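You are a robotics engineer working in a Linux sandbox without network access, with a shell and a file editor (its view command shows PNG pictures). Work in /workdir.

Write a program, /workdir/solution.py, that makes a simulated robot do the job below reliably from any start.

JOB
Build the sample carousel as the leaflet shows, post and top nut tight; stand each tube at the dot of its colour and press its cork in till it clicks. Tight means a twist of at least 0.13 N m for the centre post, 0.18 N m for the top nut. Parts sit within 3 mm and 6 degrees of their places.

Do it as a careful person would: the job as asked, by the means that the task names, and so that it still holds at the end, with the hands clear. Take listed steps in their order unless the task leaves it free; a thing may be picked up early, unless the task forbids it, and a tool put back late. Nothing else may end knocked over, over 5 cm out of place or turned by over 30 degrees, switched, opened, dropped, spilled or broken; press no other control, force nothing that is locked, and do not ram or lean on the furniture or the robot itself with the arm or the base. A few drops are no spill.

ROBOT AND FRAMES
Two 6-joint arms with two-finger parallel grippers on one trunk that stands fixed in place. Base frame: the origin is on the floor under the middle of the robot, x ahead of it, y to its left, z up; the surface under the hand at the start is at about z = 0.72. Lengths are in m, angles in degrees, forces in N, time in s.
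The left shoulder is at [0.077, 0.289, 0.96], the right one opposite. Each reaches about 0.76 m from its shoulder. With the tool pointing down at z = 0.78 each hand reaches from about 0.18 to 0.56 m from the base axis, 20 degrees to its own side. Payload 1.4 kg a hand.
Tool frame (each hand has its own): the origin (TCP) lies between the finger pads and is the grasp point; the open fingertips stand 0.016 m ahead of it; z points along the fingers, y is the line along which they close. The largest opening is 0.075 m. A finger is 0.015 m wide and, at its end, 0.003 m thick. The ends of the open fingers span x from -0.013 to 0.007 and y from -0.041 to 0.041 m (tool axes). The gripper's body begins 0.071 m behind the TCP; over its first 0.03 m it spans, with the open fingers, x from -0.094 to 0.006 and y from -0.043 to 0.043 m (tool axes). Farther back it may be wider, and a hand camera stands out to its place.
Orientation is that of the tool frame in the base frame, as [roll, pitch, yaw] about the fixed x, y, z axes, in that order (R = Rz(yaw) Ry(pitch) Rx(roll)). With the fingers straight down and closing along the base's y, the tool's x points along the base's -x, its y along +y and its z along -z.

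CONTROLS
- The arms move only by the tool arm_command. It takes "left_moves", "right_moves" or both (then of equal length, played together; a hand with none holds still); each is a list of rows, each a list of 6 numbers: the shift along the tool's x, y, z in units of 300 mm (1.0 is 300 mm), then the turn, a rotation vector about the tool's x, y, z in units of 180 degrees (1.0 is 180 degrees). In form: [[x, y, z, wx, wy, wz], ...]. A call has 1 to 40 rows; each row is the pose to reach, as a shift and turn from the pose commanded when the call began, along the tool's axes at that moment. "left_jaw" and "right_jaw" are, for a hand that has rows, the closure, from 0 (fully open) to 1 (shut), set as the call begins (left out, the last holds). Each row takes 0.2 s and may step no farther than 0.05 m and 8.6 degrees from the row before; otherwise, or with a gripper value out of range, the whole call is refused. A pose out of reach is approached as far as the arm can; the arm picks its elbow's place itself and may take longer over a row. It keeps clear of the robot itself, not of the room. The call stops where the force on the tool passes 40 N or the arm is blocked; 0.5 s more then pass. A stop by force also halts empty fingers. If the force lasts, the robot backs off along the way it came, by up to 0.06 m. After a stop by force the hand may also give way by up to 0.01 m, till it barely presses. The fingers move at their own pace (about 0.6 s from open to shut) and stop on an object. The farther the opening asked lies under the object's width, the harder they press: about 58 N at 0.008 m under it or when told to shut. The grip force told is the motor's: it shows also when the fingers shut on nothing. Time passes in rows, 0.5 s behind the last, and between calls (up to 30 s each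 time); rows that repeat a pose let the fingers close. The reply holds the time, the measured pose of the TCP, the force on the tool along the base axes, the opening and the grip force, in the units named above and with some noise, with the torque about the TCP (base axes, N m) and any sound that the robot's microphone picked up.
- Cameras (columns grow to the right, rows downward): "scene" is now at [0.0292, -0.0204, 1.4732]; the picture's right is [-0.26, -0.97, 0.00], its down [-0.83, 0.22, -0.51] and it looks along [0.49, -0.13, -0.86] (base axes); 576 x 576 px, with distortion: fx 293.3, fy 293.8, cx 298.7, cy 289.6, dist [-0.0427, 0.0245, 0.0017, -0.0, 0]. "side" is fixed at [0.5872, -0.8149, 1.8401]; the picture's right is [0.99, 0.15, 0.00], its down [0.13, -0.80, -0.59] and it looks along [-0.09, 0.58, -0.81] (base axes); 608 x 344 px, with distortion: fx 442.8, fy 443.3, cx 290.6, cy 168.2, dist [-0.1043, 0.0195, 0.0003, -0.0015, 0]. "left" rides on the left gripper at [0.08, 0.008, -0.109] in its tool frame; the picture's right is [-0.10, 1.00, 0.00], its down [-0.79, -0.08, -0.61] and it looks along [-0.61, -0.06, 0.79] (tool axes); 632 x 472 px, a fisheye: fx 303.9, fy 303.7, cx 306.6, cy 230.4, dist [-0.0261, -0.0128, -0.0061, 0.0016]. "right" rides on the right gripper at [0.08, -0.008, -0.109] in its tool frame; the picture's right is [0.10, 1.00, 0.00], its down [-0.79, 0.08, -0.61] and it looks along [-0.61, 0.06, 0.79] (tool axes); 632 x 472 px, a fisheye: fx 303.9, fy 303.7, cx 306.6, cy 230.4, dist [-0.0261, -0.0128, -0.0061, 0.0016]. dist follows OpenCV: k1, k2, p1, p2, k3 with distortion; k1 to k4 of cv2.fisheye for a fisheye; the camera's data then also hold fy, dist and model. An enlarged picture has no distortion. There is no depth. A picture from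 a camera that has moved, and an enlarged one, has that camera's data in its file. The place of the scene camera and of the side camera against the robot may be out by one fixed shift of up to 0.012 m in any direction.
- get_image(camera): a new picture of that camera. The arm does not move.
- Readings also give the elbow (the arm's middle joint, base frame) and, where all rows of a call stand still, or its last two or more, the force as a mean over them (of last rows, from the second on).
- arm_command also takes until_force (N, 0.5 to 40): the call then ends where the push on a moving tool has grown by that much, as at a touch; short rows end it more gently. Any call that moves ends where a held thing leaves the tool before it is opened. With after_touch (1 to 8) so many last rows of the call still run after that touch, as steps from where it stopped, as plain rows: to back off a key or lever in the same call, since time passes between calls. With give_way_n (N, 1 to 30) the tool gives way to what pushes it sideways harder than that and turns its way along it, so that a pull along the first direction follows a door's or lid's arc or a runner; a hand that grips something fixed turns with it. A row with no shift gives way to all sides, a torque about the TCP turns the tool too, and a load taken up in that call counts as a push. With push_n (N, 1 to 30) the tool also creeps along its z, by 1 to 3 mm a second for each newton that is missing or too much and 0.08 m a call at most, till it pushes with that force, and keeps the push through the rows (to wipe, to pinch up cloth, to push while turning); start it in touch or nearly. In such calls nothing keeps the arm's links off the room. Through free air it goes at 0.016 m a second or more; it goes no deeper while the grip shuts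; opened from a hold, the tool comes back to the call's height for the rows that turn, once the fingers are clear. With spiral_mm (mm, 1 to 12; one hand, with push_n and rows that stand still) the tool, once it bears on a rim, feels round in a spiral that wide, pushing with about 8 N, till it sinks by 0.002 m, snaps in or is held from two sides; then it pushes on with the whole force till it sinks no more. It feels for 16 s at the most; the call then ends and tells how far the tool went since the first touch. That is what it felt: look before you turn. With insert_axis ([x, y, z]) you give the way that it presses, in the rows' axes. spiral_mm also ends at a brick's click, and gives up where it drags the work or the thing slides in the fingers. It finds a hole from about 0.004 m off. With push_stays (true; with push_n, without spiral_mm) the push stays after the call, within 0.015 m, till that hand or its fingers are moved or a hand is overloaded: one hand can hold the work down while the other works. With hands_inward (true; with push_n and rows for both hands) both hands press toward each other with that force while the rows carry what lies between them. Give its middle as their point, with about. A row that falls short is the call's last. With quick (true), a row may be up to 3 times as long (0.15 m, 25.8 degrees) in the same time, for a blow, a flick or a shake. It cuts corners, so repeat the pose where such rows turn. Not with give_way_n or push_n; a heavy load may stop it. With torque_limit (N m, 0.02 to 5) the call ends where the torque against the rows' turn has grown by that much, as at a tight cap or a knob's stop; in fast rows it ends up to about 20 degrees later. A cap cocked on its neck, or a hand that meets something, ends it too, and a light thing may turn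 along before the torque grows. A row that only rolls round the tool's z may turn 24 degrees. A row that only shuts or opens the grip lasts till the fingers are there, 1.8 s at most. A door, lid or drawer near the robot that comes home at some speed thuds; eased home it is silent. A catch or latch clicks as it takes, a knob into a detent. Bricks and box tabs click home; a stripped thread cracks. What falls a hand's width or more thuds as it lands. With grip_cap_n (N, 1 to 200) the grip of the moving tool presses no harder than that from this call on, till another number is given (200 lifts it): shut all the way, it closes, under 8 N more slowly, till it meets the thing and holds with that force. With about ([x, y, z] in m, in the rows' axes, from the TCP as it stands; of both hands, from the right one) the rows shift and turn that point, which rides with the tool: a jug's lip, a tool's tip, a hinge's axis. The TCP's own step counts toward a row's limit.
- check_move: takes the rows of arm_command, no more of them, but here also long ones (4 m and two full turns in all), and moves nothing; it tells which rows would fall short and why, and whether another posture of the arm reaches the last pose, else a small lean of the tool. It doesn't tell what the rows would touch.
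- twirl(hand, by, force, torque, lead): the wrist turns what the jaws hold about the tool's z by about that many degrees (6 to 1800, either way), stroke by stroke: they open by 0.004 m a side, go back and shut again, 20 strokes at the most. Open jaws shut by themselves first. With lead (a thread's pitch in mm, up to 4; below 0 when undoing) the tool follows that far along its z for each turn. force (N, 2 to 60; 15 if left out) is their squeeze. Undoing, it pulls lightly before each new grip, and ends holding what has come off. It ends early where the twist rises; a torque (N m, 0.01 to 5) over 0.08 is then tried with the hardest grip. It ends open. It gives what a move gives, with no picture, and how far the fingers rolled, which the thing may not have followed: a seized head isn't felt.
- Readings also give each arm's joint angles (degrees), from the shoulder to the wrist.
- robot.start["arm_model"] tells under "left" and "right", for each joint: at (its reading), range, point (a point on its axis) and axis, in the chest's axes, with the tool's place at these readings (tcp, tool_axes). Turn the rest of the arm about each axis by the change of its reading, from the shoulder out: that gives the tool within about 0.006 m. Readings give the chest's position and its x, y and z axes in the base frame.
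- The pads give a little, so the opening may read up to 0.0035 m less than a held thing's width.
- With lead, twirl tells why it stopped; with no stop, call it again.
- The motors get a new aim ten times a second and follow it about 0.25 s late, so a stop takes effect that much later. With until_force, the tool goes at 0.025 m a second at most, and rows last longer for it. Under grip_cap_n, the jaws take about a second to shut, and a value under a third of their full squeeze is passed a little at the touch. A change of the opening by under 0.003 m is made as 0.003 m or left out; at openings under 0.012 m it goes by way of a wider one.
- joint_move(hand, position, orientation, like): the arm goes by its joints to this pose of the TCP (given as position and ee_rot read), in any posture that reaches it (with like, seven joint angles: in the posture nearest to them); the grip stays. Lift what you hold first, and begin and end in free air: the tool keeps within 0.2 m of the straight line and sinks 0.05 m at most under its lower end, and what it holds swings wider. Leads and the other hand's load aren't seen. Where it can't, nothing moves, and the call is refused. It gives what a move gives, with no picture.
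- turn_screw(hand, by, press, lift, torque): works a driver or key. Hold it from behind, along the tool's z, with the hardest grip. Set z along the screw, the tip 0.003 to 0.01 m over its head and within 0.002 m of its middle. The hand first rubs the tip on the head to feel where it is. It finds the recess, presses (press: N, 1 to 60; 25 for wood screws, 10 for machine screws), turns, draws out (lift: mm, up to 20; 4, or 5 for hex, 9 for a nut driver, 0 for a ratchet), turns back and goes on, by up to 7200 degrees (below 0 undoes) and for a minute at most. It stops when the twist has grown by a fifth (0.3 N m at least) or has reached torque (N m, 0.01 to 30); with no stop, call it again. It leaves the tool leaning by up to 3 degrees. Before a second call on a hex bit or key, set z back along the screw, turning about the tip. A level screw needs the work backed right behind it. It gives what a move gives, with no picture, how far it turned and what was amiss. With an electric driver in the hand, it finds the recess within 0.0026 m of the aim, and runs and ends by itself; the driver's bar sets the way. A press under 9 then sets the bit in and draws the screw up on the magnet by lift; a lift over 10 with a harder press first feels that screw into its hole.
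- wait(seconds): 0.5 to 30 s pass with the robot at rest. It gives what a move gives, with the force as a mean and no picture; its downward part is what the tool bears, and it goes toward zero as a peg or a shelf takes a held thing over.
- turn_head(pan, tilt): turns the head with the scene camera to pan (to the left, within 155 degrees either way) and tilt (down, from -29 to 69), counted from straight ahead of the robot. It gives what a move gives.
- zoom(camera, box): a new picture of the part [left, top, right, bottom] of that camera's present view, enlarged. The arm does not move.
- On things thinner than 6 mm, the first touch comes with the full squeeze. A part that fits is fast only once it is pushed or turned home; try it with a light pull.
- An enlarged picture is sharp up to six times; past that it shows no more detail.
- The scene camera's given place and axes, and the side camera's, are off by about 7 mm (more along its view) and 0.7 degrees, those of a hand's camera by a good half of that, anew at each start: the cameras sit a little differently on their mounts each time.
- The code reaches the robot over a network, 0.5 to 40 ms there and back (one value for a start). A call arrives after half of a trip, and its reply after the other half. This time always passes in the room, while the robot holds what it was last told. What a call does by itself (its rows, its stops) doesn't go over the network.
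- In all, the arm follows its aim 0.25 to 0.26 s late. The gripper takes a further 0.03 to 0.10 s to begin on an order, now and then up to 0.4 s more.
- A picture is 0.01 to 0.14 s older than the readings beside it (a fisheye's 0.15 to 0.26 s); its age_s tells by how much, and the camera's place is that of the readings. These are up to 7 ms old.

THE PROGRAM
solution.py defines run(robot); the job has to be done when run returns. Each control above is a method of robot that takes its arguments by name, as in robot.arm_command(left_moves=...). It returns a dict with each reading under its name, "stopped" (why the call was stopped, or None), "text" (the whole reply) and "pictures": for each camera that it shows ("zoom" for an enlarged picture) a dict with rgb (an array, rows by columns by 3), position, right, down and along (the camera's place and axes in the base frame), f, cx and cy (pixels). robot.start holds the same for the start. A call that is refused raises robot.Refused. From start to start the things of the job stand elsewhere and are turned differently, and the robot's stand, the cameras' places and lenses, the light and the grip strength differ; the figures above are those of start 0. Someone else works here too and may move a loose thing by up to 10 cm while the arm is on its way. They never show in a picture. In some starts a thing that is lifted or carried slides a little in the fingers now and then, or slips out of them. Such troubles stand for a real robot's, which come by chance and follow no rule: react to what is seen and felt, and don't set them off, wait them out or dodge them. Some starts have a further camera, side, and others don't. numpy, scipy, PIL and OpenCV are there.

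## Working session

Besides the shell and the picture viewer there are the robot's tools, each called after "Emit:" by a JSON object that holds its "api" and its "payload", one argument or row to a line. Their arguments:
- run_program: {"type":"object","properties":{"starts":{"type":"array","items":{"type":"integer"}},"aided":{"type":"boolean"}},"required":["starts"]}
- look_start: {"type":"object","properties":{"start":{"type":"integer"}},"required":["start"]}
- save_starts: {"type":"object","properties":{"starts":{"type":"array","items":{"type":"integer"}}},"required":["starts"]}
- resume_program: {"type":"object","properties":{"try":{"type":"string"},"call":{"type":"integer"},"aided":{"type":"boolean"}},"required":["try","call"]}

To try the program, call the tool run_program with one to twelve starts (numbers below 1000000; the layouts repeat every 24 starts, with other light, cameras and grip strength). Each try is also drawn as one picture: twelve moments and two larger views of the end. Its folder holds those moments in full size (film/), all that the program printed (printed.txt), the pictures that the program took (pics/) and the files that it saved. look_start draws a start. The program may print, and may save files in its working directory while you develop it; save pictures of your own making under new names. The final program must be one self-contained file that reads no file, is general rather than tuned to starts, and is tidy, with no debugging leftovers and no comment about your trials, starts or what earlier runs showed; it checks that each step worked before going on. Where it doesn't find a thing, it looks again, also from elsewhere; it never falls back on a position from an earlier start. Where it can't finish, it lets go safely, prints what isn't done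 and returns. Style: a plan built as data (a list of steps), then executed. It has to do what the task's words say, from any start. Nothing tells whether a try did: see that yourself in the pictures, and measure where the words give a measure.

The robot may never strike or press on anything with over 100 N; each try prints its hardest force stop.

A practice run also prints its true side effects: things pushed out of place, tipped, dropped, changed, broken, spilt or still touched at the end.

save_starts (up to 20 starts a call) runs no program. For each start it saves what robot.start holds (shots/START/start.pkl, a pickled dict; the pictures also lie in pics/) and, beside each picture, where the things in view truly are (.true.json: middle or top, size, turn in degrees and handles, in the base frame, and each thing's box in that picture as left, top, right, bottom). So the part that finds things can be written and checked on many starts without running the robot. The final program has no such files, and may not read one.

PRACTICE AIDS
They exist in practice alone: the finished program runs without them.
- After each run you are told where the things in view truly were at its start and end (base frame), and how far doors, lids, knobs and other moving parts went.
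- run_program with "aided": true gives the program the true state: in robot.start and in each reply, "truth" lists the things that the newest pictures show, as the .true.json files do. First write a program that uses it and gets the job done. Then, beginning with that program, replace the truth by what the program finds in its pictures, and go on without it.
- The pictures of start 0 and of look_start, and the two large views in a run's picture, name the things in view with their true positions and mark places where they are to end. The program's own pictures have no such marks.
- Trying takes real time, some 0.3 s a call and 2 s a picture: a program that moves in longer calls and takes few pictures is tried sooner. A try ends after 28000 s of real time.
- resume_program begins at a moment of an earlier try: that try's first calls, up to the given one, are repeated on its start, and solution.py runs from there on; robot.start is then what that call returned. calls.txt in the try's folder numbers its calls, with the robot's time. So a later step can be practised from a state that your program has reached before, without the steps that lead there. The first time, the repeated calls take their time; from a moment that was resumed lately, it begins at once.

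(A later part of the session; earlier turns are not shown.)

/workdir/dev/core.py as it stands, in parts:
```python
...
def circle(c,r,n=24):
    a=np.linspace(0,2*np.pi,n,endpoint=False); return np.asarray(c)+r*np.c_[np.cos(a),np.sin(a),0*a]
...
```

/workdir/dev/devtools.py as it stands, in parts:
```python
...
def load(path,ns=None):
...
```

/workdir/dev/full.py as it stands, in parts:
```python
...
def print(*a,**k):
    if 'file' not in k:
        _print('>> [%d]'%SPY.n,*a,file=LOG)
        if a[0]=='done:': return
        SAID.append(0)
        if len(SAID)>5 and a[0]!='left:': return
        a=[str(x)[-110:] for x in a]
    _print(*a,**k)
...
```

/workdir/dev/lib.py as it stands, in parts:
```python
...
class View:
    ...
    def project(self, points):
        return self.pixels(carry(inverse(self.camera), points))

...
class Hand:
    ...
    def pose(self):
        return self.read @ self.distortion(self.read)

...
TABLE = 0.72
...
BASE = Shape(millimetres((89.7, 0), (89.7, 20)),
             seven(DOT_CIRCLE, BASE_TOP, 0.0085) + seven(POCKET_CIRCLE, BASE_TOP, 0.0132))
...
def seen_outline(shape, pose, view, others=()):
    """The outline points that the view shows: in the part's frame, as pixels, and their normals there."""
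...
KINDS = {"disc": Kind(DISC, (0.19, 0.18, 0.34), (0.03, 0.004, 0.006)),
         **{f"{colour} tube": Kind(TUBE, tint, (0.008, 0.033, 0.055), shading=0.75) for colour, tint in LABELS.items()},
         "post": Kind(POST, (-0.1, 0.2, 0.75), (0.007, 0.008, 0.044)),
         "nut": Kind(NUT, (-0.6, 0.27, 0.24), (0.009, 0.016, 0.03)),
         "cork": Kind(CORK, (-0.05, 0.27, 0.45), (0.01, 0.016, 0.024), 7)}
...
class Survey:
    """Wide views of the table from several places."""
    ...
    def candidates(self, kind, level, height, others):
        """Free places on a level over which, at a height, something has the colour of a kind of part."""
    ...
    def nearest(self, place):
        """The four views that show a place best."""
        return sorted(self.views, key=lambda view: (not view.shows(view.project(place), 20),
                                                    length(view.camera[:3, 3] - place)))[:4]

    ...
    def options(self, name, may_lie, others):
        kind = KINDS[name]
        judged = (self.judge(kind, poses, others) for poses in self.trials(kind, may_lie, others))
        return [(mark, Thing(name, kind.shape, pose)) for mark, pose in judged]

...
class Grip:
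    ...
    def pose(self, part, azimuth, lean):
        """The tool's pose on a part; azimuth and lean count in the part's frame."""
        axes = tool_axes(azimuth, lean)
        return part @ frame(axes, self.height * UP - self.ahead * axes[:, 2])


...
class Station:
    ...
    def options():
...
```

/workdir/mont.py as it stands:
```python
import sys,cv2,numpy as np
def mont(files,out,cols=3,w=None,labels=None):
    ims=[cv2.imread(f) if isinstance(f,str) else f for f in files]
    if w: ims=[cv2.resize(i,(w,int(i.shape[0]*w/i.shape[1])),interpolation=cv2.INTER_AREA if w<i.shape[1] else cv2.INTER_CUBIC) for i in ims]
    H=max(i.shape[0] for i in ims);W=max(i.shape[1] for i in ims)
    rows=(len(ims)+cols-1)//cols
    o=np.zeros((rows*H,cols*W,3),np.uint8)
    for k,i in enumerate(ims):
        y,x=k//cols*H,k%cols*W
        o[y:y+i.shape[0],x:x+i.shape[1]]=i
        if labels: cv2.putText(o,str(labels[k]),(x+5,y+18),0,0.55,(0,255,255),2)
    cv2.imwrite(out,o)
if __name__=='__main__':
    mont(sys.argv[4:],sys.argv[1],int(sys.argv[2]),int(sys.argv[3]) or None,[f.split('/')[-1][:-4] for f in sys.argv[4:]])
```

Emit:
{"api": "run_program", "payload": {
  "starts": [122,123,124,125,126,127,128,129,130,131,132,133]
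}}

```text
start 122: the program ran to its end; ended at 1445 s after 926 calls; force stops 0; side effects: none; picture: runs/034_start122/film.png
truly, at the start (base frame, m): carousel base middle [0.525, -0.05, 0.736], turned -90.0 degrees; tube disc middle [0.513, -0.352, 0.729], turned -100.0 degrees; mint tube middle [0.578, 0.139, 0.771], turned -88.0 degrees; chamomile tube middle [0.452, 0.197, 0.767], turned -138.0 degrees; hibiscus tube middle [0.576, 0.189, 0.771], turned -88.0 degrees; lavender tube middle [0.442, 0.308, 0.767], turned -22.0 degrees; marigold tube middle [0.538, 0.355, 0.767], turned -162.0 degrees; cornflower tube middle [0.579, 0.089, 0.771], turned -88.0 degrees; rose tube middle [0.431, 0.108, 0.767], turned 122.0 degrees; centre post middle [0.455, -0.204, 0.731], turned 148.0 degrees; top nut middle [0.546, -0.211, 0.737], turned 136.0 degrees; cork middle [0.399, 0.237, 0.733], turned 71.0 degrees; cork middle [0.379, 0.117, 0.733], turned 90.0 degrees; cork middle [0.357, 0.034, 0.733], turned -22.0 degrees; cork middle [0.398, -0.035, 0.733], turned -74.0 degrees; cork middle [0.38, -0.093, 0.733], turned 92.0 degrees
truly, at the end (base frame, m): carousel base middle [0.517, -0.049, 0.736], turned -93.0 degrees; tube disc middle [0.517, -0.049, 0.799], turned -42.0 degrees; mint tube middle [0.465, -0.046, 0.777], turned -96.0 degrees; chamomile tube middle [0.482, -0.087, 0.777], turned -163.0 degrees; hibiscus tube middle [0.526, -0.1, 0.777], turned -139.0 degrees; lavender tube middle [0.562, -0.074, 0.777], turned -21.0 degrees; marigold tube middle [0.564, -0.028, 0.777], turned 83.0 degrees; cornflower tube middle [0.531, 0.002, 0.777], turned -96.0 degrees; rose tube middle [0.486, -0.006, 0.777], turned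 104.0 degrees; centre post middle [0.517, -0.049, 0.779], turned -76.0 degrees; top nut middle [0.517, -0.049, 0.825], turned 123.0 degrees; cork middle [0.564, -0.028, 0.826], turned 42.0 degrees; cork middle [0.562, -0.074, 0.826], turned 77.0 degrees; cork middle [0.526, -0.1, 0.826], turned -48.0 degrees; cork middle [0.482, -0.087, 0.826], turned -81.0 degrees; cork middle [0.465, -0.046, 0.826], turned 110.0 degrees
left: 0

start 123: the program ran to its end; ended at 1462 s after 986 calls; force stops 0; side effects: none; picture: runs/034_start123/film.png
truly, at the start (base frame, m): carousel base middle [0.475, 0.0, 0.736], turned -90.0 degrees; tube disc middle [0.445, -0.307, 0.729], turned -85.0 degrees; mint tube middle [0.555, 0.181, 0.767], turned -81.0 degrees; chamomile tube middle [0.405, 0.213, 0.767], turned 2.0 degrees; hibiscus tube middle [0.554, 0.249, 0.767], turned -69.0 degrees; lavender tube middle [0.457, 0.285, 0.771], turned -90.0 degrees; marigold tube middle [0.522, 0.384, 0.767], turned 128.0 degrees; cornflower tube middle [0.525, 0.125, 0.767], turned 72.0 degrees; rose tube middle [0.457, 0.185, 0.771], turned -90.0 degrees; centre post middle [0.5, -0.156, 0.731], turned -128.0 degrees; top nut middle [0.429, -0.168, 0.737], turned 13.0 degrees; cork middle [0.353, 0.269, 0.733], turned -139.0 degrees; cork middle [0.345, 0.181, 0.733], turned -176.0 degrees; cork middle [0.335, 0.124, 0.733], turned -167.0 degrees; cork middle [0.325, 0.053, 0.733], turned 13.0 degrees; cork middle [0.341, -0.047, 0.733], turned 174.0 degrees
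truly, at the end (base frame, m): carousel base middle [0.495, 0.002, 0.736], turned -90.0 degrees; tube disc middle [0.494, 0.002, 0.799], turned -39.0 degrees; mint tube middle [0.443, 0.002, 0.777], turned -100.0 degrees; chamomile tube middle [0.462, -0.038, 0.777], turned -18.0 degrees; hibiscus tube middle [0.506, -0.049, 0.777], turned -118.0 degrees; lavender tube middle [0.542, -0.021, 0.777], turned -108.0 degrees; marigold tube middle [0.541, 0.024, 0.777], turned 78.0 degrees; cornflower tube middle [0.507, 0.052, 0.777], turned 62.0 degrees; rose tube middle [0.462, 0.043, 0.777], turned -105.0 degrees; centre post middle [0.495, 0.002, 0.779], turned -74.0 degrees; top nut middle [0.495, 0.002, 0.825], turned -8.0 degrees; cork middle [0.541, 0.024, 0.826], turned -106.0 degrees; cork middle [0.506, -0.049, 0.826], turned 102.0 degrees; cork middle [0.462, 0.043, 0.826], turned -163.0 degrees; cork middle [0.443, 0.002, 0.826], turned -8.0 degrees; cork middle [0.462, -0.038, 0.826], turned -167.0 degrees
trouble with 'slide the disc onto the post': the disc is not seen where it should be
left: 0

start 124: the program ran to its end; ended at 1569 s after 1032 calls; force stops 0; side effects: none; picture: runs/034_start124/film.png
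truly, at the start (base frame, m): carousel base middle [0.45, -0.01, 0.736], turned -135.0 degrees; tube disc middle [0.234, -0.207, 0.729], turned -141.0 degrees; mint tube middle [0.617, 0.104, 0.771], turned -135.0 degrees; chamomile tube middle [0.595, 0.161, 0.771], turned -135.0 degrees; hibiscus tube middle [0.653, 0.139, 0.771], turned -135.0 degrees; lavender tube middle [0.527, 0.215, 0.767], turned 174.0 degrees; marigold tube middle [0.738, 0.217, 0.767], turned -74.0 degrees; cornflower tube middle [0.582, 0.069, 0.771], turned -135.0 degrees; rose tube middle [0.462, 0.149, 0.767], turned 42.0 degrees; centre post middle [0.371, -0.174, 0.731], turned -86.0 degrees; top nut middle [0.299, -0.076, 0.737], turned -161.0 degrees; cork middle [0.462, 0.246, 0.733], turned 79.0 degrees; cork middle [0.424, 0.197, 0.733], turned 61.0 degrees; cork middle [0.348, 0.081, 0.733], turned -93.0 degrees; cork middle [0.29, 0.106, 0.733], turned 165.0 degrees; cork middle [0.293, 0.015, 0.733], turned 113.0 degrees
truly, at the end (base frame, m): carousel base middle [0.456, -0.009, 0.736], turned -139.0 degrees; tube disc middle [0.456, -0.009, 0.799], turned 118.0 degrees; mint tube middle [0.422, 0.031, 0.777], turned -153.0 degrees; chamomile tube middle [0.405, -0.011, 0.777], turned -165.0 degrees; hibiscus tube middle [0.425, -0.051, 0.777], turned -165.0 degrees; lavender tube middle [0.471, -0.059, 0.777], turned 136.0 degrees; marigold tube middle [0.505, -0.029, 0.777], turned -77.0 degrees; cornflower tube middle [0.502, 0.016, 0.777], turned -178.0 degrees; rose tube middle [0.466, 0.042, 0.777], turned 21.0 degrees; centre post middle [0.456, -0.009, 0.779], turned 83.0 degrees; top nut middle [0.456, -0.009, 0.825], turned -173.0 degrees; cork middle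 [0.505, -0.029, 0.826], turned 43.0 degrees; cork middle [0.471, -0.059, 0.826], turned 11.0 degrees; cork middle [0.425, -0.051, 0.826], turned -102.0 degrees; cork middle [0.422, 0.031, 0.826], turned 116.0 degrees; cork middle [0.405, -0.011, 0.826], turned 77.0 degrees
left: 0

start 125: the program ran to its end; ended at 881 s after 533 calls; force stops 0; side effects: none; picture: runs/034_start125/film.png
truly, at the start (base frame, m): carousel base middle [0.442, -0.159, 0.736], turned -135.0 degrees; tube disc middle [0.232, -0.363, 0.729], turned -140.0 degrees; mint tube middle [0.608, -0.014, 0.771], turned -143.0 degrees; chamomile tube middle [0.508, 0.063, 0.767], turned -178.0 degrees; hibiscus tube middle [0.648, 0.017, 0.771], turned -143.0 degrees; lavender tube middle [0.533, 0.142, 0.767], turned 51.0 degrees; marigold tube middle [0.688, 0.047, 0.771], turned -143.0 degrees; cornflower tube middle [0.62, -0.091, 0.767], turned -133.0 degrees; rose tube middle [0.554, 0.016, 0.771], turned -143.0 degrees; centre post middle [0.359, -0.292, 0.731], turned -130.0 degrees; top nut middle [0.32, -0.253, 0.737], turned -69.0 degrees; cork middle [0.412, 0.076, 0.733], turned -51.0 degrees; cork middle [0.395, -0.014, 0.733], turned -74.0 degrees; cork middle [0.334, 0.003, 0.733], turned -37.0 degrees; cork middle [0.354, -0.049, 0.733], turned -125.0 degrees; cork middle [0.299, -0.077, 0.733], turned -162.0 degrees
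truly, at the end (base frame, m): carousel base middle [0.437, -0.161, 0.736], turned -136.0 degrees; tube disc middle [0.181, -0.324, 0.729], turned -139.0 degrees; mint tube middle [0.608, -0.014, 0.771], turned -143.0 degrees; chamomile tube middle [0.508, 0.063, 0.767], turned -178.0 degrees; hibiscus tube middle [0.648, 0.017, 0.771], turned -143.0 degrees; lavender tube middle [0.533, 0.142, 0.767], turned 51.0 degrees; marigold tube middle [0.688, 0.047, 0.771], turned -143.0 degrees; cornflower tube middle [0.62, -0.091, 0.767], turned -133.0 degrees; rose tube middle [0.554, 0.016, 0.771], turned -143.0 degrees; centre post middle [0.437, -0.161, 0.779], turned 142.0 degrees; top nut middle [0.32, -0.253, 0.737], turned -69.0 degrees; cork middle [0.412, 0.076, 0.733], turned -51.0 degrees; cork middle [0.395, -0.014, 0.733], turned -74.0 degrees; cork middle [0.334, 0.003, 0.733], turned -37.0 degrees; cork middle [0.354, -0.049, 0.733], turned -125.0 degrees; cork middle [0.299, -0.077, 0.733], turned -162.0 degrees
trouble with 'slide the disc onto the post': the disc is not seen where it should be
trouble with 'slide the disc onto the post': no grip takes the disc toward its place
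trouble with 'slide the disc onto the post': no grip takes the disc toward its place
trouble with 'slide the disc onto the post': no grip takes the disc toward its place
trouble with 'slide the disc onto the post': no grip takes the disc toward its place
left: 17

start 126: the program ran to its end; ended at 1522 s after 986 calls; force stops 0; side effects: none; picture: runs/034_start126/film.png
truly, at the start (base frame, m): carousel base middle [0.425, -0.05, 0.736], turned -90.0 degrees; tube disc middle [0.425, -0.336, 0.729], turned -101.0 degrees; mint tube middle [0.488, 0.175, 0.771], turned -87.0 degrees; chamomile tube middle [0.36, 0.124, 0.767], turned -65.0 degrees; hibiscus tube middle [0.485, 0.225, 0.771], turned -87.0 degrees; lavender tube middle [0.367, 0.311, 0.767], turned -89.0 degrees; marigold tube middle [0.298, 0.297, 0.767], turned -116.0 degrees; cornflower tube middle [0.49, 0.125, 0.771], turned -87.0 degrees; rose tube middle [0.433, 0.147, 0.771], turned -87.0 degrees; centre post middle [0.475, -0.195, 0.731], turned -22.0 degrees; top nut middle [0.289, -0.119, 0.737], turned -80.0 degrees; cork middle [0.264, 0.238, 0.733], turned 136.0 degrees; cork middle [0.296, 0.09, 0.733], turned 124.0 degrees; cork middle [0.35, 0.076, 0.733], turned -180.0 degrees; cork middle [0.282, 0.002, 0.733], turned -87.0 degrees; cork middle [0.272, -0.066, 0.733], turned -121.0 degrees
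truly, at the end (base frame, m): carousel base middle [0.421, -0.049, 0.736], turned -94.0 degrees; tube disc middle [0.42, -0.049, 0.799], turned -42.0 degrees; mint tube middle [0.369, -0.046, 0.777], turned -100.0 degrees; chamomile tube middle [0.385, -0.088, 0.777], turned -105.0 degrees; hibiscus tube middle [0.429, -0.1, 0.777], turned -132.0 degrees; lavender tube middle [0.466, -0.075, 0.777], turned 154.0 degrees; marigold tube middle [0.469, -0.03, 0.777], turned 178.0 degrees; cornflower tube middle [0.435, 0.001, 0.777], turned -106.0 degrees; rose tube middle [0.391, -0.006, 0.777], turned -113.0 degrees; centre post middle [0.421, -0.049, 0.779], turned -123.0 degrees; top nut middle [0.421, -0.049, 0.825], turned -107.0 degrees; cork middle [0.469, -0.03, 0.826], turned 43.0 degrees; cork middle [0.466, -0.075, 0.826], turned 122.0 degrees; cork middle [0.385, -0.088, 0.826], turned -173.0 degrees; cork middle [0.369, -0.046, 0.826], turned -168.0 degrees; cork middle [0.429, -0.1, 0.826], turned -146.0 degrees
trouble with 'press a cork into the pink tube': the cork is not seen where it should be
left: 0

start 127: the program ran to its end; ended at 1385 s after 880 calls; force stops 0; side effects: none; picture: runs/034_start127/film.png
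truly, at the start (base frame, m): carousel base middle [0.425, -0.05, 0.736], turned -90.0 degrees; tube disc middle [0.403, -0.34, 0.729], turned -76.0 degrees; mint tube middle [0.463, 0.16, 0.771], turned -90.0 degrees; chamomile tube middle [0.323, 0.224, 0.767], turned 13.0 degrees; hibiscus tube middle [0.501, 0.203, 0.767], turned 157.0 degrees; lavender tube middle [0.381, 0.345, 0.767], turned 8.0 degrees; marigold tube middle [0.439, 0.363, 0.767], turned 145.0 degrees; cornflower tube middle [0.463, 0.11, 0.771], turned -90.0 degrees; rose tube middle [0.301, 0.058, 0.767], turned 109.0 degrees; centre post middle [0.425, -0.2, 0.731], turned -62.0 degrees; top nut middle [0.365, -0.211, 0.737], turned -73.0 degrees; cork middle [0.265, 0.128, 0.733], turned 24.0 degrees; cork middle [0.349, 0.075, 0.733], turned -1.0 degrees; cork middle [0.262, 0.003, 0.733], turned 111.0 degrees; cork middle [0.299, -0.05, 0.733], turned -84.0 degrees; cork middle [0.251, -0.138, 0.733], turned 15.0 degrees
truly, at the end (base frame, m): carousel base middle [0.417, -0.059, 0.736], turned -96.0 degrees; tube disc middle [0.416, -0.059, 0.799], turned 7.0 degrees; mint tube middle [0.365, -0.054, 0.777], turned -146.0 degrees; chamomile tube middle [0.38, -0.096, 0.777], turned -4.0 degrees; hibiscus tube middle [0.423, -0.111, 0.777], turned 100.0 degrees; lavender tube middle [0.461, -0.086, 0.777], turned -93.0 degrees; marigold tube middle [0.466, -0.041, 0.777], turned 68.0 degrees; cornflower tube middle [0.433, -0.009, 0.777], turned -103.0 degrees; rose tube middle [0.388, -0.015, 0.777], turned 115.0 degrees; centre post middle [0.417, -0.059, 0.779], turned -90.0 degrees; top nut middle [0.417, -0.059, 0.825], turned -48.0 degrees; cork middle [0.433, -0.009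, 0.826], turned 45.0 degrees; cork middle [0.365, -0.054, 0.826], turned -14.0 degrees; cork middle [0.423, -0.111, 0.826], turned 82.0 degrees; cork middle [0.38, -0.096, 0.826], turned 129.0 degrees; cork middle [0.388, -0.015, 0.826], turned 108.0 degrees
left: 0

start 128: the program ran to its end; ended at 1751 s after 1110 calls; force stops 0; side effects: none; picture: runs/034_start128/film.png
truly, at the start (base frame, m): carousel base middle [0.477, -0.053, 0.736], turned -135.0 degrees; tube disc middle [0.238, -0.262, 0.729], turned -143.0 degrees; mint tube middle [0.672, 0.036, 0.767], turned -145.0 degrees; chamomile tube middle [0.595, 0.191, 0.767], turned -125.0 degrees; hibiscus tube middle [0.708, 0.074, 0.767], turned -102.0 degrees; lavender tube middle [0.566, 0.236, 0.767], turned 122.0 degrees; marigold tube middle [0.738, 0.224, 0.767], turned 89.0 degrees; cornflower tube middle [0.617, 0.033, 0.771], turned -135.0 degrees; rose tube middle [0.595, 0.091, 0.771], turned -135.0 degrees; centre post middle [0.407, -0.17, 0.731], turned 98.0 degrees; top nut middle [0.314, -0.114, 0.737], turned 140.0 degrees; cork middle [0.449, 0.175, 0.733], turned 151.0 degrees; cork middle [0.509, 0.157, 0.733], turned -95.0 degrees; cork middle [0.419, 0.099, 0.733], turned -179.0 degrees; cork middle [0.355, 0.081, 0.733], turned 99.0 degrees; cork middle [0.301, 0.013, 0.733], turned 31.0 degrees
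truly, at the end (base frame, m): carousel base middle [0.472, -0.056, 0.736], turned -133.0 degrees; tube disc middle [0.472, -0.056, 0.799], turned -80.0 degrees; mint tube middle [0.433, -0.021, 0.777], turned -164.0 degrees; chamomile tube middle [0.42, -0.064, 0.777], turned -152.0 degrees; hibiscus tube middle [0.446, -0.101, 0.777], turned -107.0 degrees; lavender tube middle [0.491, -0.104, 0.777], turned 70.0 degrees; marigold tube middle [0.521, -0.071, 0.777], turned 35.0 degrees; cornflower tube middle [0.515, -0.027, 0.777], turned -159.0 degrees; rose tube middle [0.475, -0.004, 0.777], turned -143.0 degrees; centre post middle [0.472, -0.056, 0.779], turned 64.0 degrees; top nut middle [0.472, -0.056, 0.825], turned 105.0 degrees; cork middle [0.515, -0.027, 0.826], turned 126.0 degrees; cork middle [0.475, -0.004, 0.826], turned -122.0 degrees; cork middle [0.42, -0.064, 0.826], turned 159.0 degrees; cork middle [0.446, -0.101, 0.826], turned 75.0 degrees; cork middle [0.433, -0.021, 0.826], turned 14.0 degrees
 hand: stopped in row 8 (right hand): the held thing left the tool; the commanded pose is now the measured one
trouble with 'slide the disc onto the post': the disc is not seen where it should be
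left: 0

start 129: the program ran to its end; ended at 1767 s after 1101 calls; force stops 1, the hardest at 40 N; side effects: none; picture: runs/034_start129/film.png
truly, at the start (base frame, m): carousel base middle [0.375, 0.15, 0.736], turned -90.0 degrees; tube disc middle [0.372, -0.122, 0.729], turned -94.0 degrees; mint tube middle [0.413, 0.36, 0.771], turned -90.0 degrees; chamomile tube middle [0.357, 0.385, 0.771], turned -90.0 degrees; hibiscus tube middle [0.413, 0.41, 0.771], turned -90.0 degrees; lavender tube middle [0.347, 0.513, 0.767], turned -82.0 degrees; marigold tube middle [0.288, 0.583, 0.767], turned -95.0 degrees; cornflower tube middle [0.413, 0.31, 0.771], turned -90.0 degrees; rose tube middle [0.357, 0.335, 0.771], turned -90.0 degrees; centre post middle [0.436, 0.011, 0.731], turned -139.0 degrees; top nut middle [0.336, 0.023, 0.737], turned -91.0 degrees; cork middle [0.286, 0.323, 0.733], turned 76.0 degrees; cork middle [0.297, 0.27, 0.733], turned 8.0 degrees; cork middle [0.209, 0.289, 0.733], turned -24.0 degrees; cork middle [0.241, 0.228, 0.733], turned -94.0 degrees; cork middle [0.248, 0.137, 0.733], turned -113.0 degrees
truly, at the end (base frame, m): carousel base middle [0.372, 0.151, 0.736], turned -94.0 degrees; tube disc middle [0.371, 0.152, 0.799], turned -43.0 degrees; mint tube middle [0.319, 0.156, 0.777], turned -138.0 degrees; chamomile tube middle [0.336, 0.114, 0.777], turned -175.0 degrees; hibiscus tube middle [0.38, 0.1, 0.777], turned -161.0 degrees; lavender tube middle [0.417, 0.125, 0.777], turned -142.0 degrees; marigold tube middle [0.42, 0.17, 0.777], turned -166.0 degrees; cornflower tube middle [0.387, 0.201, 0.777], turned -111.0 degrees; rose tube middle [0.342, 0.194, 0.777], turned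 -137.0 degrees; centre post middle [0.372, 0.151, 0.779], turned -65.0 degrees; top nut middle [0.372, 0.151, 0.825], turned -135.0 degrees; cork middle [0.387, 0.201, 0.826], turned -3.0 degrees; cork middle [0.319, 0.156, 0.826], turned -123.0 degrees; cork middle [0.38, 0.1, 0.826], turned 26.0 degrees; cork middle [0.342, 0.194, 0.826], turned -11.0 degrees; cork middle [0.417, 0.125, 0.826], turned 33.0 degrees
ol passed its limit at 40 N (the readings are from after the stop); the commanded pose is now the measured one
trouble with 'press a cork into the yellow tube': no free way for the right hand
left: 0

start 130: the program ran to its end; ended at 1624 s after 1049 calls; force stops 0; side effects: none; picture: runs/034_start130/film.png
truly, at the start (base frame, m): carousel base middle [0.525, -0.05, 0.736], turned -90.0 degrees; tube disc middle [0.502, -0.35, 0.729], turned -89.0 degrees; mint tube middle [0.576, 0.162, 0.771], turned -97.0 degrees; chamomile tube middle [0.523, 0.194, 0.771], turned -97.0 degrees; hibiscus tube middle [0.581, 0.212, 0.771], turned -97.0 degrees; lavender tube middle [0.454, 0.221, 0.767], turned 130.0 degrees; marigold tube middle [0.587, 0.261, 0.771], turned -97.0 degrees; cornflower tube middle [0.593, 0.075, 0.767], turned 106.0 degrees; rose tube middle [0.517, 0.144, 0.771], turned -97.0 degrees; centre post middle [0.599, -0.179, 0.758], turned -83.0 degrees; top nut middle [0.503, -0.212, 0.737], turned 140.0 degrees; cork middle [0.359, 0.152, 0.733], turned -140.0 degrees; cork middle [0.44, 0.116, 0.733], turned 6.0 degrees; cork middle [0.367, 0.064, 0.733], turned 85.0 degrees; cork middle [0.356, -0.034, 0.733], turned -78.0 degrees; cork middle [0.389, -0.136, 0.733], turned -179.0 degrees
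truly, at the end (base frame, m): carousel base middle [0.543, -0.051, 0.736], turned -93.0 degrees; tube disc middle [0.542, -0.052, 0.799], turned -41.0 degrees; mint tube middle [0.491, -0.049, 0.777], turned -104.0 degrees; chamomile tube middle [0.508, -0.09, 0.778], turned -124.0 degrees; hibiscus tube middle [0.552, -0.102, 0.777], turned -152.0 degrees; lavender tube middle [0.588, -0.076, 0.777], turned 61.0 degrees; marigold tube middle [0.59, -0.031, 0.777], turned -167.0 degrees; cornflower tube middle [0.556, -0.001, 0.777], turned 112.0 degrees; rose tube middle [0.512, -0.009, 0.777], turned -114.0 degrees; centre post middle [0.543, -0.051, 0.779], turned -64.0 degrees; top nut middle [0.543, -0.051, 0.825], turned 132.0 degrees; cork middle [0.59, -0.031, 0.826], turned -161.0 degrees; cork middle [0.552, -0.102, 0.826], turned -17.0 degrees; cork middle [0.588, -0.076, 0.826], turned 59.0 degrees; cork middle [0.491, -0.049, 0.826], turned -88.0 degrees; cork middle [0.508, -0.09, 0.826], turned 140.0 degrees
trouble with 'set the top nut on the post': the nut is not seen where it should be
left: 0

start 131: the program ran to its end; ended at 1569 s after 1027 calls; force stops 0; side effects: none; picture: runs/034_start131/film.png
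truly, at the start (base frame, m): carousel base middle [0.467, -0.135, 0.736], turned -134.0 degrees; tube disc middle [0.273, -0.301, 0.729], turned -136.0 degrees; mint tube middle [0.653, -0.002, 0.771], turned -135.0 degrees; chamomile tube middle [0.631, 0.055, 0.771], turned -135.0 degrees; hibiscus tube middle [0.728, 0.023, 0.767], turned -110.0 degrees; lavender tube middle [0.544, 0.185, 0.767], turned -77.0 degrees; marigold tube middle [0.651, 0.171, 0.767], turned -22.0 degrees; cornflower tube middle [0.617, -0.037, 0.771], turned -135.0 degrees; rose tube middle [0.572, 0.052, 0.767], turned 15.0 degrees; centre post middle [0.364, -0.224, 0.731], turned -69.0 degrees; top nut middle [0.409, 0.014, 0.737], turned 30.0 degrees; cork middle [0.598, 0.147, 0.733], turned -138.0 degrees; cork middle [0.494, 0.055, 0.733], turned -156.0 degrees; cork middle [0.429, 0.089, 0.733], turned 31.0 degrees; cork middle [0.353, -0.017, 0.733], turned 110.0 degrees; cork middle [0.279, -0.075, 0.733], turned -128.0 degrees
truly, at the end (base frame, m): carousel base middle [0.464, -0.136, 0.736], turned -142.0 degrees; tube disc middle [0.465, -0.136, 0.799], turned -90.0 degrees; mint tube middle [0.432, -0.096, 0.777], turned 162.0 degrees; chamomile tube middle [0.413, -0.136, 0.777], turned -150.0 degrees; hibiscus tube middle [0.432, -0.177, 0.777], turned -116.0 degrees; lavender tube middle [0.476, -0.186, 0.777], turned -112.0 degrees; marigold tube middle [0.512, -0.159, 0.777], turned -146.0 degrees; cornflower tube middle [0.512, -0.114, 0.777], turned -124.0 degrees; rose tube middle [0.477, -0.085, 0.777], turned -6.0 degrees; centre post middle [0.464, -0.136, 0.779], turned 42.0 degrees; top nut middle [0.464, -0.136, 0.825], turned 28.0 degrees;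 cork middle [0.512, -0.114, 0.826], turned -158.0 degrees; cork middle [0.432, -0.096, 0.826], turned -163.0 degrees; cork middle [0.477, -0.085, 0.826], turned -15.0 degrees; cork middle [0.413, -0.136, 0.826], turned 94.0 degrees; cork middle [0.476, -0.186, 0.826], turned 148.0 degrees
left: 0

start 132: the program ran to its end; ended at 1531 s after 989 calls; force stops 0; side effects: none; picture: runs/034_start132/film.png
truly, at the start (base frame, m): carousel base middle [0.475, -0.048, 0.736], turned -134.0 degrees; tube disc middle [0.254, -0.249, 0.729], turned -151.0 degrees; mint tube middle [0.647, 0.035, 0.771], turned -134.0 degrees; chamomile tube middle [0.636, 0.181, 0.767], turned -19.0 degrees; hibiscus tube middle [0.682, 0.07, 0.771], turned -134.0 degrees; lavender tube middle [0.665, 0.256, 0.767], turned -120.0 degrees; marigold tube middle [0.753, 0.178, 0.767], turned 60.0 degrees; cornflower tube middle [0.612, -0.001, 0.771], turned -134.0 degrees; rose tube middle [0.59, 0.056, 0.771], turned -134.0 degrees; centre post middle [0.4, -0.195, 0.731], turned 143.0 degrees; top nut middle [0.335, -0.092, 0.737], turned -76.0 degrees; cork middle [0.508, 0.127, 0.733], turned -35.0 degrees; cork middle [0.476, 0.194, 0.733], turned 142.0 degrees; cork middle [0.426, 0.118, 0.733], turned -128.0 degrees; cork middle [0.362, 0.072, 0.733], turned 41.0 degrees; cork middle [0.312, -0.013, 0.733], turned -76.0 degrees
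truly, at the end (base frame, m): carousel base middle [0.47, -0.054, 0.736], turned -141.0 degrees; tube disc middle [0.469, -0.053, 0.799], turned 168.0 degrees; mint tube middle [0.437, -0.013, 0.777], turned 162.0 degrees; chamomile tube middle [0.418, -0.054, 0.777], turned -59.0 degrees; hibiscus tube middle [0.438, -0.095, 0.777], turned 157.0 degrees; lavender tube middle [0.482, -0.104, 0.777], turned 174.0 degrees; marigold tube middle [0.516, -0.075, 0.777], turned -8.0 degrees; cornflower tube middle [0.517, -0.031, 0.777], turned -167.0 degrees; rose tube middle [0.48, -0.003, 0.777], turned -152.0 degrees; centre post middle [0.47, -0.054, 0.779], turned 176.0 degrees; top nut middle [0.47, -0.054, 0.825], turned -121.0 degrees; cork middle [0.437, -0.013, 0.826], turned -33.0 degrees; cork middle [0.48, -0.003, 0.826], turned 114.0 degrees; cork middle [0.482, -0.104, 0.826], turned -175.0 degrees; cork middle [0.418, -0.054, 0.826], turned 24.0 degrees; cork middle [0.438, -0.095, 0.826], turned -66.0 degrees
left: 0

start 133: the program ran to its end; ended at 754 s after 449 calls; force stops 0; side effects: none; picture: runs/034_start133/film.png
truly, at the start (base frame, m): carousel base middle [0.525, -0.05, 0.736], turned -90.0 degrees; tube disc middle [0.534, -0.309, 0.729], turned -89.0 degrees; mint tube middle [0.563, 0.16, 0.771], turned -90.0 degrees; chamomile tube middle [0.436, 0.245, 0.767], turned 25.0 degrees; hibiscus tube middle [0.563, 0.21, 0.771], turned -90.0 degrees; lavender tube middle [0.518, 0.334, 0.767], turned 92.0 degrees; marigold tube middle [0.583, 0.301, 0.767], turned 155.0 degrees; cornflower tube middle [0.541, 0.072, 0.767], turned 61.0 degrees; rose tube middle [0.436, 0.136, 0.767], turned -49.0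 degrees; centre post middle [0.512, -0.179, 0.731], turned -180.0 degrees; top nut middle [0.385, -0.123, 0.737], turned -54.0 degrees; cork middle [0.33, 0.119, 0.733], turned -33.0 degrees; cork middle [0.39, 0.076, 0.733], turned 59.0 degrees; cork middle [0.359, 0.004, 0.733], turned -46.0 degrees; cork middle [0.39, -0.067, 0.733], turned 101.0 degrees; cork middle [0.338, -0.055, 0.733], turned -160.0 degrees
truly, at the end (base frame, m): carousel base middle [0.525, -0.05, 0.736], turned -90.0 degrees; tube disc middle [0.534, -0.309, 0.729], turned -89.0 degrees; mint tube middle [0.563, 0.16, 0.771], turned -90.0 degrees; chamomile tube middle [0.436, 0.245, 0.767], turned 25.0 degrees; hibiscus tube middle [0.563, 0.21, 0.771], turned -90.0 degrees; lavender tube middle [0.518, 0.334, 0.767], turned 92.0 degrees; marigold tube middle [0.583, 0.301, 0.767], turned 155.0 degrees; cornflower tube middle [0.541, 0.072, 0.767], turned 61.0 degrees; rose tube middle [0.436, 0.136, 0.767], turned -49.0 degrees; centre post middle [0.512, -0.179, 0.731], turned -180.0 degrees; top nut middle [0.385, -0.123, 0.737], turned -54.0 degrees; cork middle [0.33, 0.119, 0.733], turned -33.0 degrees; cork middle [0.39, 0.076, 0.733], turned 59.0 degrees; cork middle [0.359, 0.004, 0.733], turned -46.0 degrees; cork middle [0.39, -0.067, 0.733], turned 101.0 degrees; cork middle [0.338, -0.055, 0.733], turned -160.0 degrees
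trouble with 'stand the post on the base's stud': the post is not seen where it should be
trouble with 'stand the post on the base's stud': the post is not seen where it should be
trouble with 'stand the post on the base's stud': the post is not seen where it should be
trouble with 'stand the post on the base's stud': the post is not seen where it should be
trouble with 'stand the post on the base's stud': no grip takes the post toward its place
left: 19
```

```bash
cd /workdir; grep -v "cal \|moved left\|moved right\|withdraw" runs/034_start133/dev.log | cut -c1-420 | head -48; ls runs/034_start133/ov | head -30
```

```text
== find nd the parts: call 0, t 0, real 0, cpu 0
  found dis 67 [ 549 -293], cor 66 [343 -46], cor 64 [ 437 -318], cor 63 [ 365 -193], cor 63 [396 -56], cor 60 [330 129], cor 59 [391  88], cor 57 [362  15], pin 47 [438 148], nut 47 [ 393 -112], ora 35 [580 319], yel 35 [435 259], pur 34 [514 351], blu 33 [543  88], red 28 [563 227], pos 21 [ 503 -120] lying, gre 20 [564 176]
>> [87] done: find the parts
== make und the base: call 87, t 103, real 434, cpu 50
>> [87] done: make room around the base
== stand base's stud: call 87, t 103, real 440, cpu 51
 [87] examine 
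  [90] fit POST_recog 0.23 at [ 505.2 -177.3  750.2] moved [   0.5   -5.2   56.8 -172.6   -0.    -0.5]
  [91] fit POST_recog 0.29 at [ 503.3 -127.1  749.7] moved [ 1.2 -0.8  6.8  6.4 -0.3  0. ]
  [91] fit POST_right 0.24 at [ 504.7 -177.   749.4] moved [ 0.3 -0.7  2.1 -1.1  0.   0. ]
 [91] pick post at [ 503 -127  751] axis [ 0.01 -1.   -0.  ]: right lean 56 az 349 mark 13
  [94] fit POST_recog 0.15 at [ 504.9 -126.5  750.4] moved [ 0.6  1.6 -0.6  0.   0.   0. ]
  [95] fit POST_recog 0.24 at [ 519.8 -127.3  749.8] moved [ 1.2 16.5  0.5 -1.6  0.   0. ]
== trouble: call 95, t 146, real 504, cpu 56
>> [95] trouble with 'stand the post on the base's stud': the post is not seen where it should be
  [98] push 0 miss [-1.1 -1.6 -8.3] turn [0.1 0.7 0. ] Fz -0.4 Tz 0.01 w 40.9
  [99] push 0 miss [0.7 0.2 1.5] turn [ 0.1 -0.1  0.1] Fz -2.0 Tz 0.00 w 40.9
 [101] look_again 
  [136] fit STACK_match 0.89 at [531.7 -34.3 720.9] moved [-0.6  0.6  0.8 -0.1  0.1 -0.2]
  found dis 66 [ 548 -293], cor 66 [343 -45], cor 65 [ 365 -192], cor 63 [ 437 -317], cor 63 [331 128], cor 61 [396 -56], cor 59 [362  15], cor 57 [391  88], pin 46 [437 147], nut 45 [ 392 -112], ora 38 [579 318], yel 37 [433 258], pur 35 [513 350], blu 35 [543  88], red 29 [561 226], gre 20 [562 176], pos 8 [ 524 -140] lying
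== stand base's stud: call 136, t 191, real 642, cpu 97
 [136] examine 
  [139] fit POST_recog 0.04 at [ 523.4 -137.7  752.2] moved [ 0.2 -1.5  2.3 -0.8 -0.  -0. ]
  [140] fit POST_recog 0.16 at [ 536.  -125.3  753.4] moved [ -1.1 -19.2   3.3  32.   -0.2   0. ]
  [145] fit POST_recog 0.26 at [ 493.4 -104.4  751.8] moved [   0.5   -1.1   47.2 -148.    -0.    -0.2]
  [145] fit POST_right 0.19 at [ 503.7 -154.9  751.7] moved [ 0.1 -1.9  0.5  0.3  0.  -0. ]
 [145] pick post at [ 493 -104  752] axis [ 0.16 -0.99 -0.  ]: right lean 56 az 20 mark 13
  [150] fit POST_recog -0.17 at [ 505.6 -116.3  751.7] moved [ 0.6 10.1 13.7  0.1  0.  -0. ]
  [151] fit POST_recog 0.15 at [ 507.3 -127.1  750.4] moved [ 1.9 10.  24.7  0.6  0.1 -0. ]
== trouble: call 151, t 244, real 710, cpu 102
>> [151] trouble with 'stand the post on the base's stud': the post is not seen where it should be
  [154] push 0 miss [-1.5  0.6 -7.6] turn [0.  0.5 0.2] Fz -1.5 Tz 0.03 w 40.6
 [156] look_again 
  [191] fit STACK_match 0.90 at [531.8 -34.2 721.3] moved [-0.1 -0.   0.4 -0.1 -0.   0. ]
  found dis 68 [ 549 -293], cor 64 [344 -46], cor 63 [397 -56], cor 61 [330 129], cor 61 [ 365 -193], cor 59 [363  14], cor 58 [392  88], cor 53 [ 436 -318], nut 49 [ 393 -112], pin 43 [437 148], ora 35 [579 318], pur 34 [513 351], blu 33 [543  88], yel 31 [433 260], red 28 [561 226], gre 20 [564 177], pos 7 [447 -56] lying
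== stand base's stud: call 191, t 286, real 829, cpu 141
 [191] examine 
  [194] fit POST_recog 0.11 at [446.8 -49.4 753.3] moved [ 0.3  3.5 -6.1 10.5 -0.1  0. ]
  [195] fit POST_recog 0.08 at [446.8 -49.1 753. ] moved [ 0.6  3.6 -6.4 10.8 -0.1  0. ]
  [200] fit POST_recog 0.14 at [458.7 -74.7 742.7] moved [ 10.8   0.9  21.7 -46.5 -81.1  46.4]
  [201] fit POST_recog 0.15 at [458.5 -74.6 742.9] moved [ 10.6   0.8  21.6 -46.5 -81.1  46.4]
  [206] fit POST_recog 0.17 at [433.8 -64.2 754.1] moved [ -0.6 -15.3   0.1 -50.1  -0.1  -0. ]
  [207] fit POST_recog 0.09 at [442.9 -46.3 752.9] moved [  0.7   1.6 -10.8   0.9  -0.    0. ]
== trouble: call 207, t 336, real 905, cpu 147
>> [207] trouble with 'stand the post on the base's stud': the post is not seen where it should be
  [210] push 0 miss [ 0.3 -0.5 -0. ] turn [-0. -0. -0.] Fz 0.0 Tz -0.01 w 74.6
 [212] look_again 
  [247] fit STACK_match 0.90 at [531.9 -34.4 721.2] moved [-0.1  0.1 -0.1 -0.1  0.  -0.1]
0090_POST_recog.jpg
0091_POST_recog.jpg
0091_POST_right.jpg
0094_POST_recog.jpg
0095_POST_recog.jpg
0136_STACK_match.jpg
0139_POST_recog.jpg
0140_POST_recog.jpg
0145_POST_recog.jpg
0145_POST_right.jpg
0150_POST_recog.jpg
0151_POST_recog.jpg
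0191_STACK_match.jpg
0194_POST_recog.jpg
0195_POST_recog.jpg
0200_POST_recog.jpg
0201_POST_recog.jpg
0206_POST_recog.jpg
0207_POST_recog.jpg
0247_STACK_match.jpg
0250_POST_recog.jpg
0251_POST_recog.jpg
0251_POST_right.jpg
0254_POST_recog.jpg
0255_POST_recog.jpg
0295_STACK_match.jpg
0298_POST_recog.jpg
0299_POST_recog.jpg
0299_POST_right.jpg
0339_STACK_match.jpg
```

```bash
cd /workdir/dev && cat > t81.py <<'EOF'
from devtools import *; from lib import *
d=load(sys.argv[1]); name=sys.argv[2]
for t in d['things']: t.shape=BASE if t.kind=='base' else KINDS[t.kind].shape
S=Survey(d['views'],d['base']); built=[t for t in d['things'] if t.placed]
o=sorted(S.options(name,True,built),key=lambda x:-x[0])
for m,t in o[:6]: print('%.2f'%m,t.place,t.pose[:3,2])
print(d['base'][:3,3]); k=KINDS[name]
print(np.array(S.candidates(k,TABLE,k.shape.radius,built)))
t=o[int(sys.argv[3]) if len(sys.argv)>3 else 0][1]; ims=[]
for v in S.nearest(t.place):
    im=cv2.resize(v.rgb[...,::-1],None,fx=3,fy=3,interpolation=cv2.INTER_CUBIC)
    for u in seen_outline(t.shape,t.pose,v,built)[1]: cv2.circle(im,tuple(((u+.5)*3).round().astype(int).tolist()),1,(0,255,0),-1)
    c=(v.project(t.place)*3).astype(int); im=cv2.copyMakeBorder(im,200,200,200,200,0); ims.append(im[c[1]:c[1]+400,c[0]:c[0]+400])
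cv2.imwrite('/tmp/o.png',np.vstack([np.hstack(ims[:2]),np.hstack(ims[2:])]))
EOF
python3 t81.py ../runs/034_start133/sv/0087.pkl post; cd ..; python3 mont.py /tmp/o2.png 2 400 runs/034_start133/ov/0091_POST_recog.jpg runs/034_start133/ov/0094_POST_recog.jpg
```

```text
0.21 [ 0.5032 -0.1203  0.751 ] [ 0.1252 -0.9921 -0.0056]
0.17 [ 0.5131 -0.1973  0.7309] [ 0.2964  0.9551 -0.0031]
0.14 [ 0.6994 -0.3962  0.7325] [ 0.6955 -0.7185 -0.0022]
0.12 [0.4406 0.2588 0.72  ] [ 0.0078 -0.0027  1.    ]
0.10 [ 0.7174 -0.2746  0.7237] [-0.004  -0.0121  0.9999]
0.09 [ 0.6905 -0.4042  0.7208] [0.0021 0.0026 1.    ]
[ 0.531  -0.0337  0.72  ]
[[ 0.522  -0.1677  0.72  ]
 [ 0.732  -0.2787  0.72  ]
 [ 0.705  -0.4107  0.72  ]
 [ 0.435   0.2613  0.72  ]
 [ 0.729  -0.3237  0.72  ]
 [ 0.441  -0.3267  0.72  ]]
```

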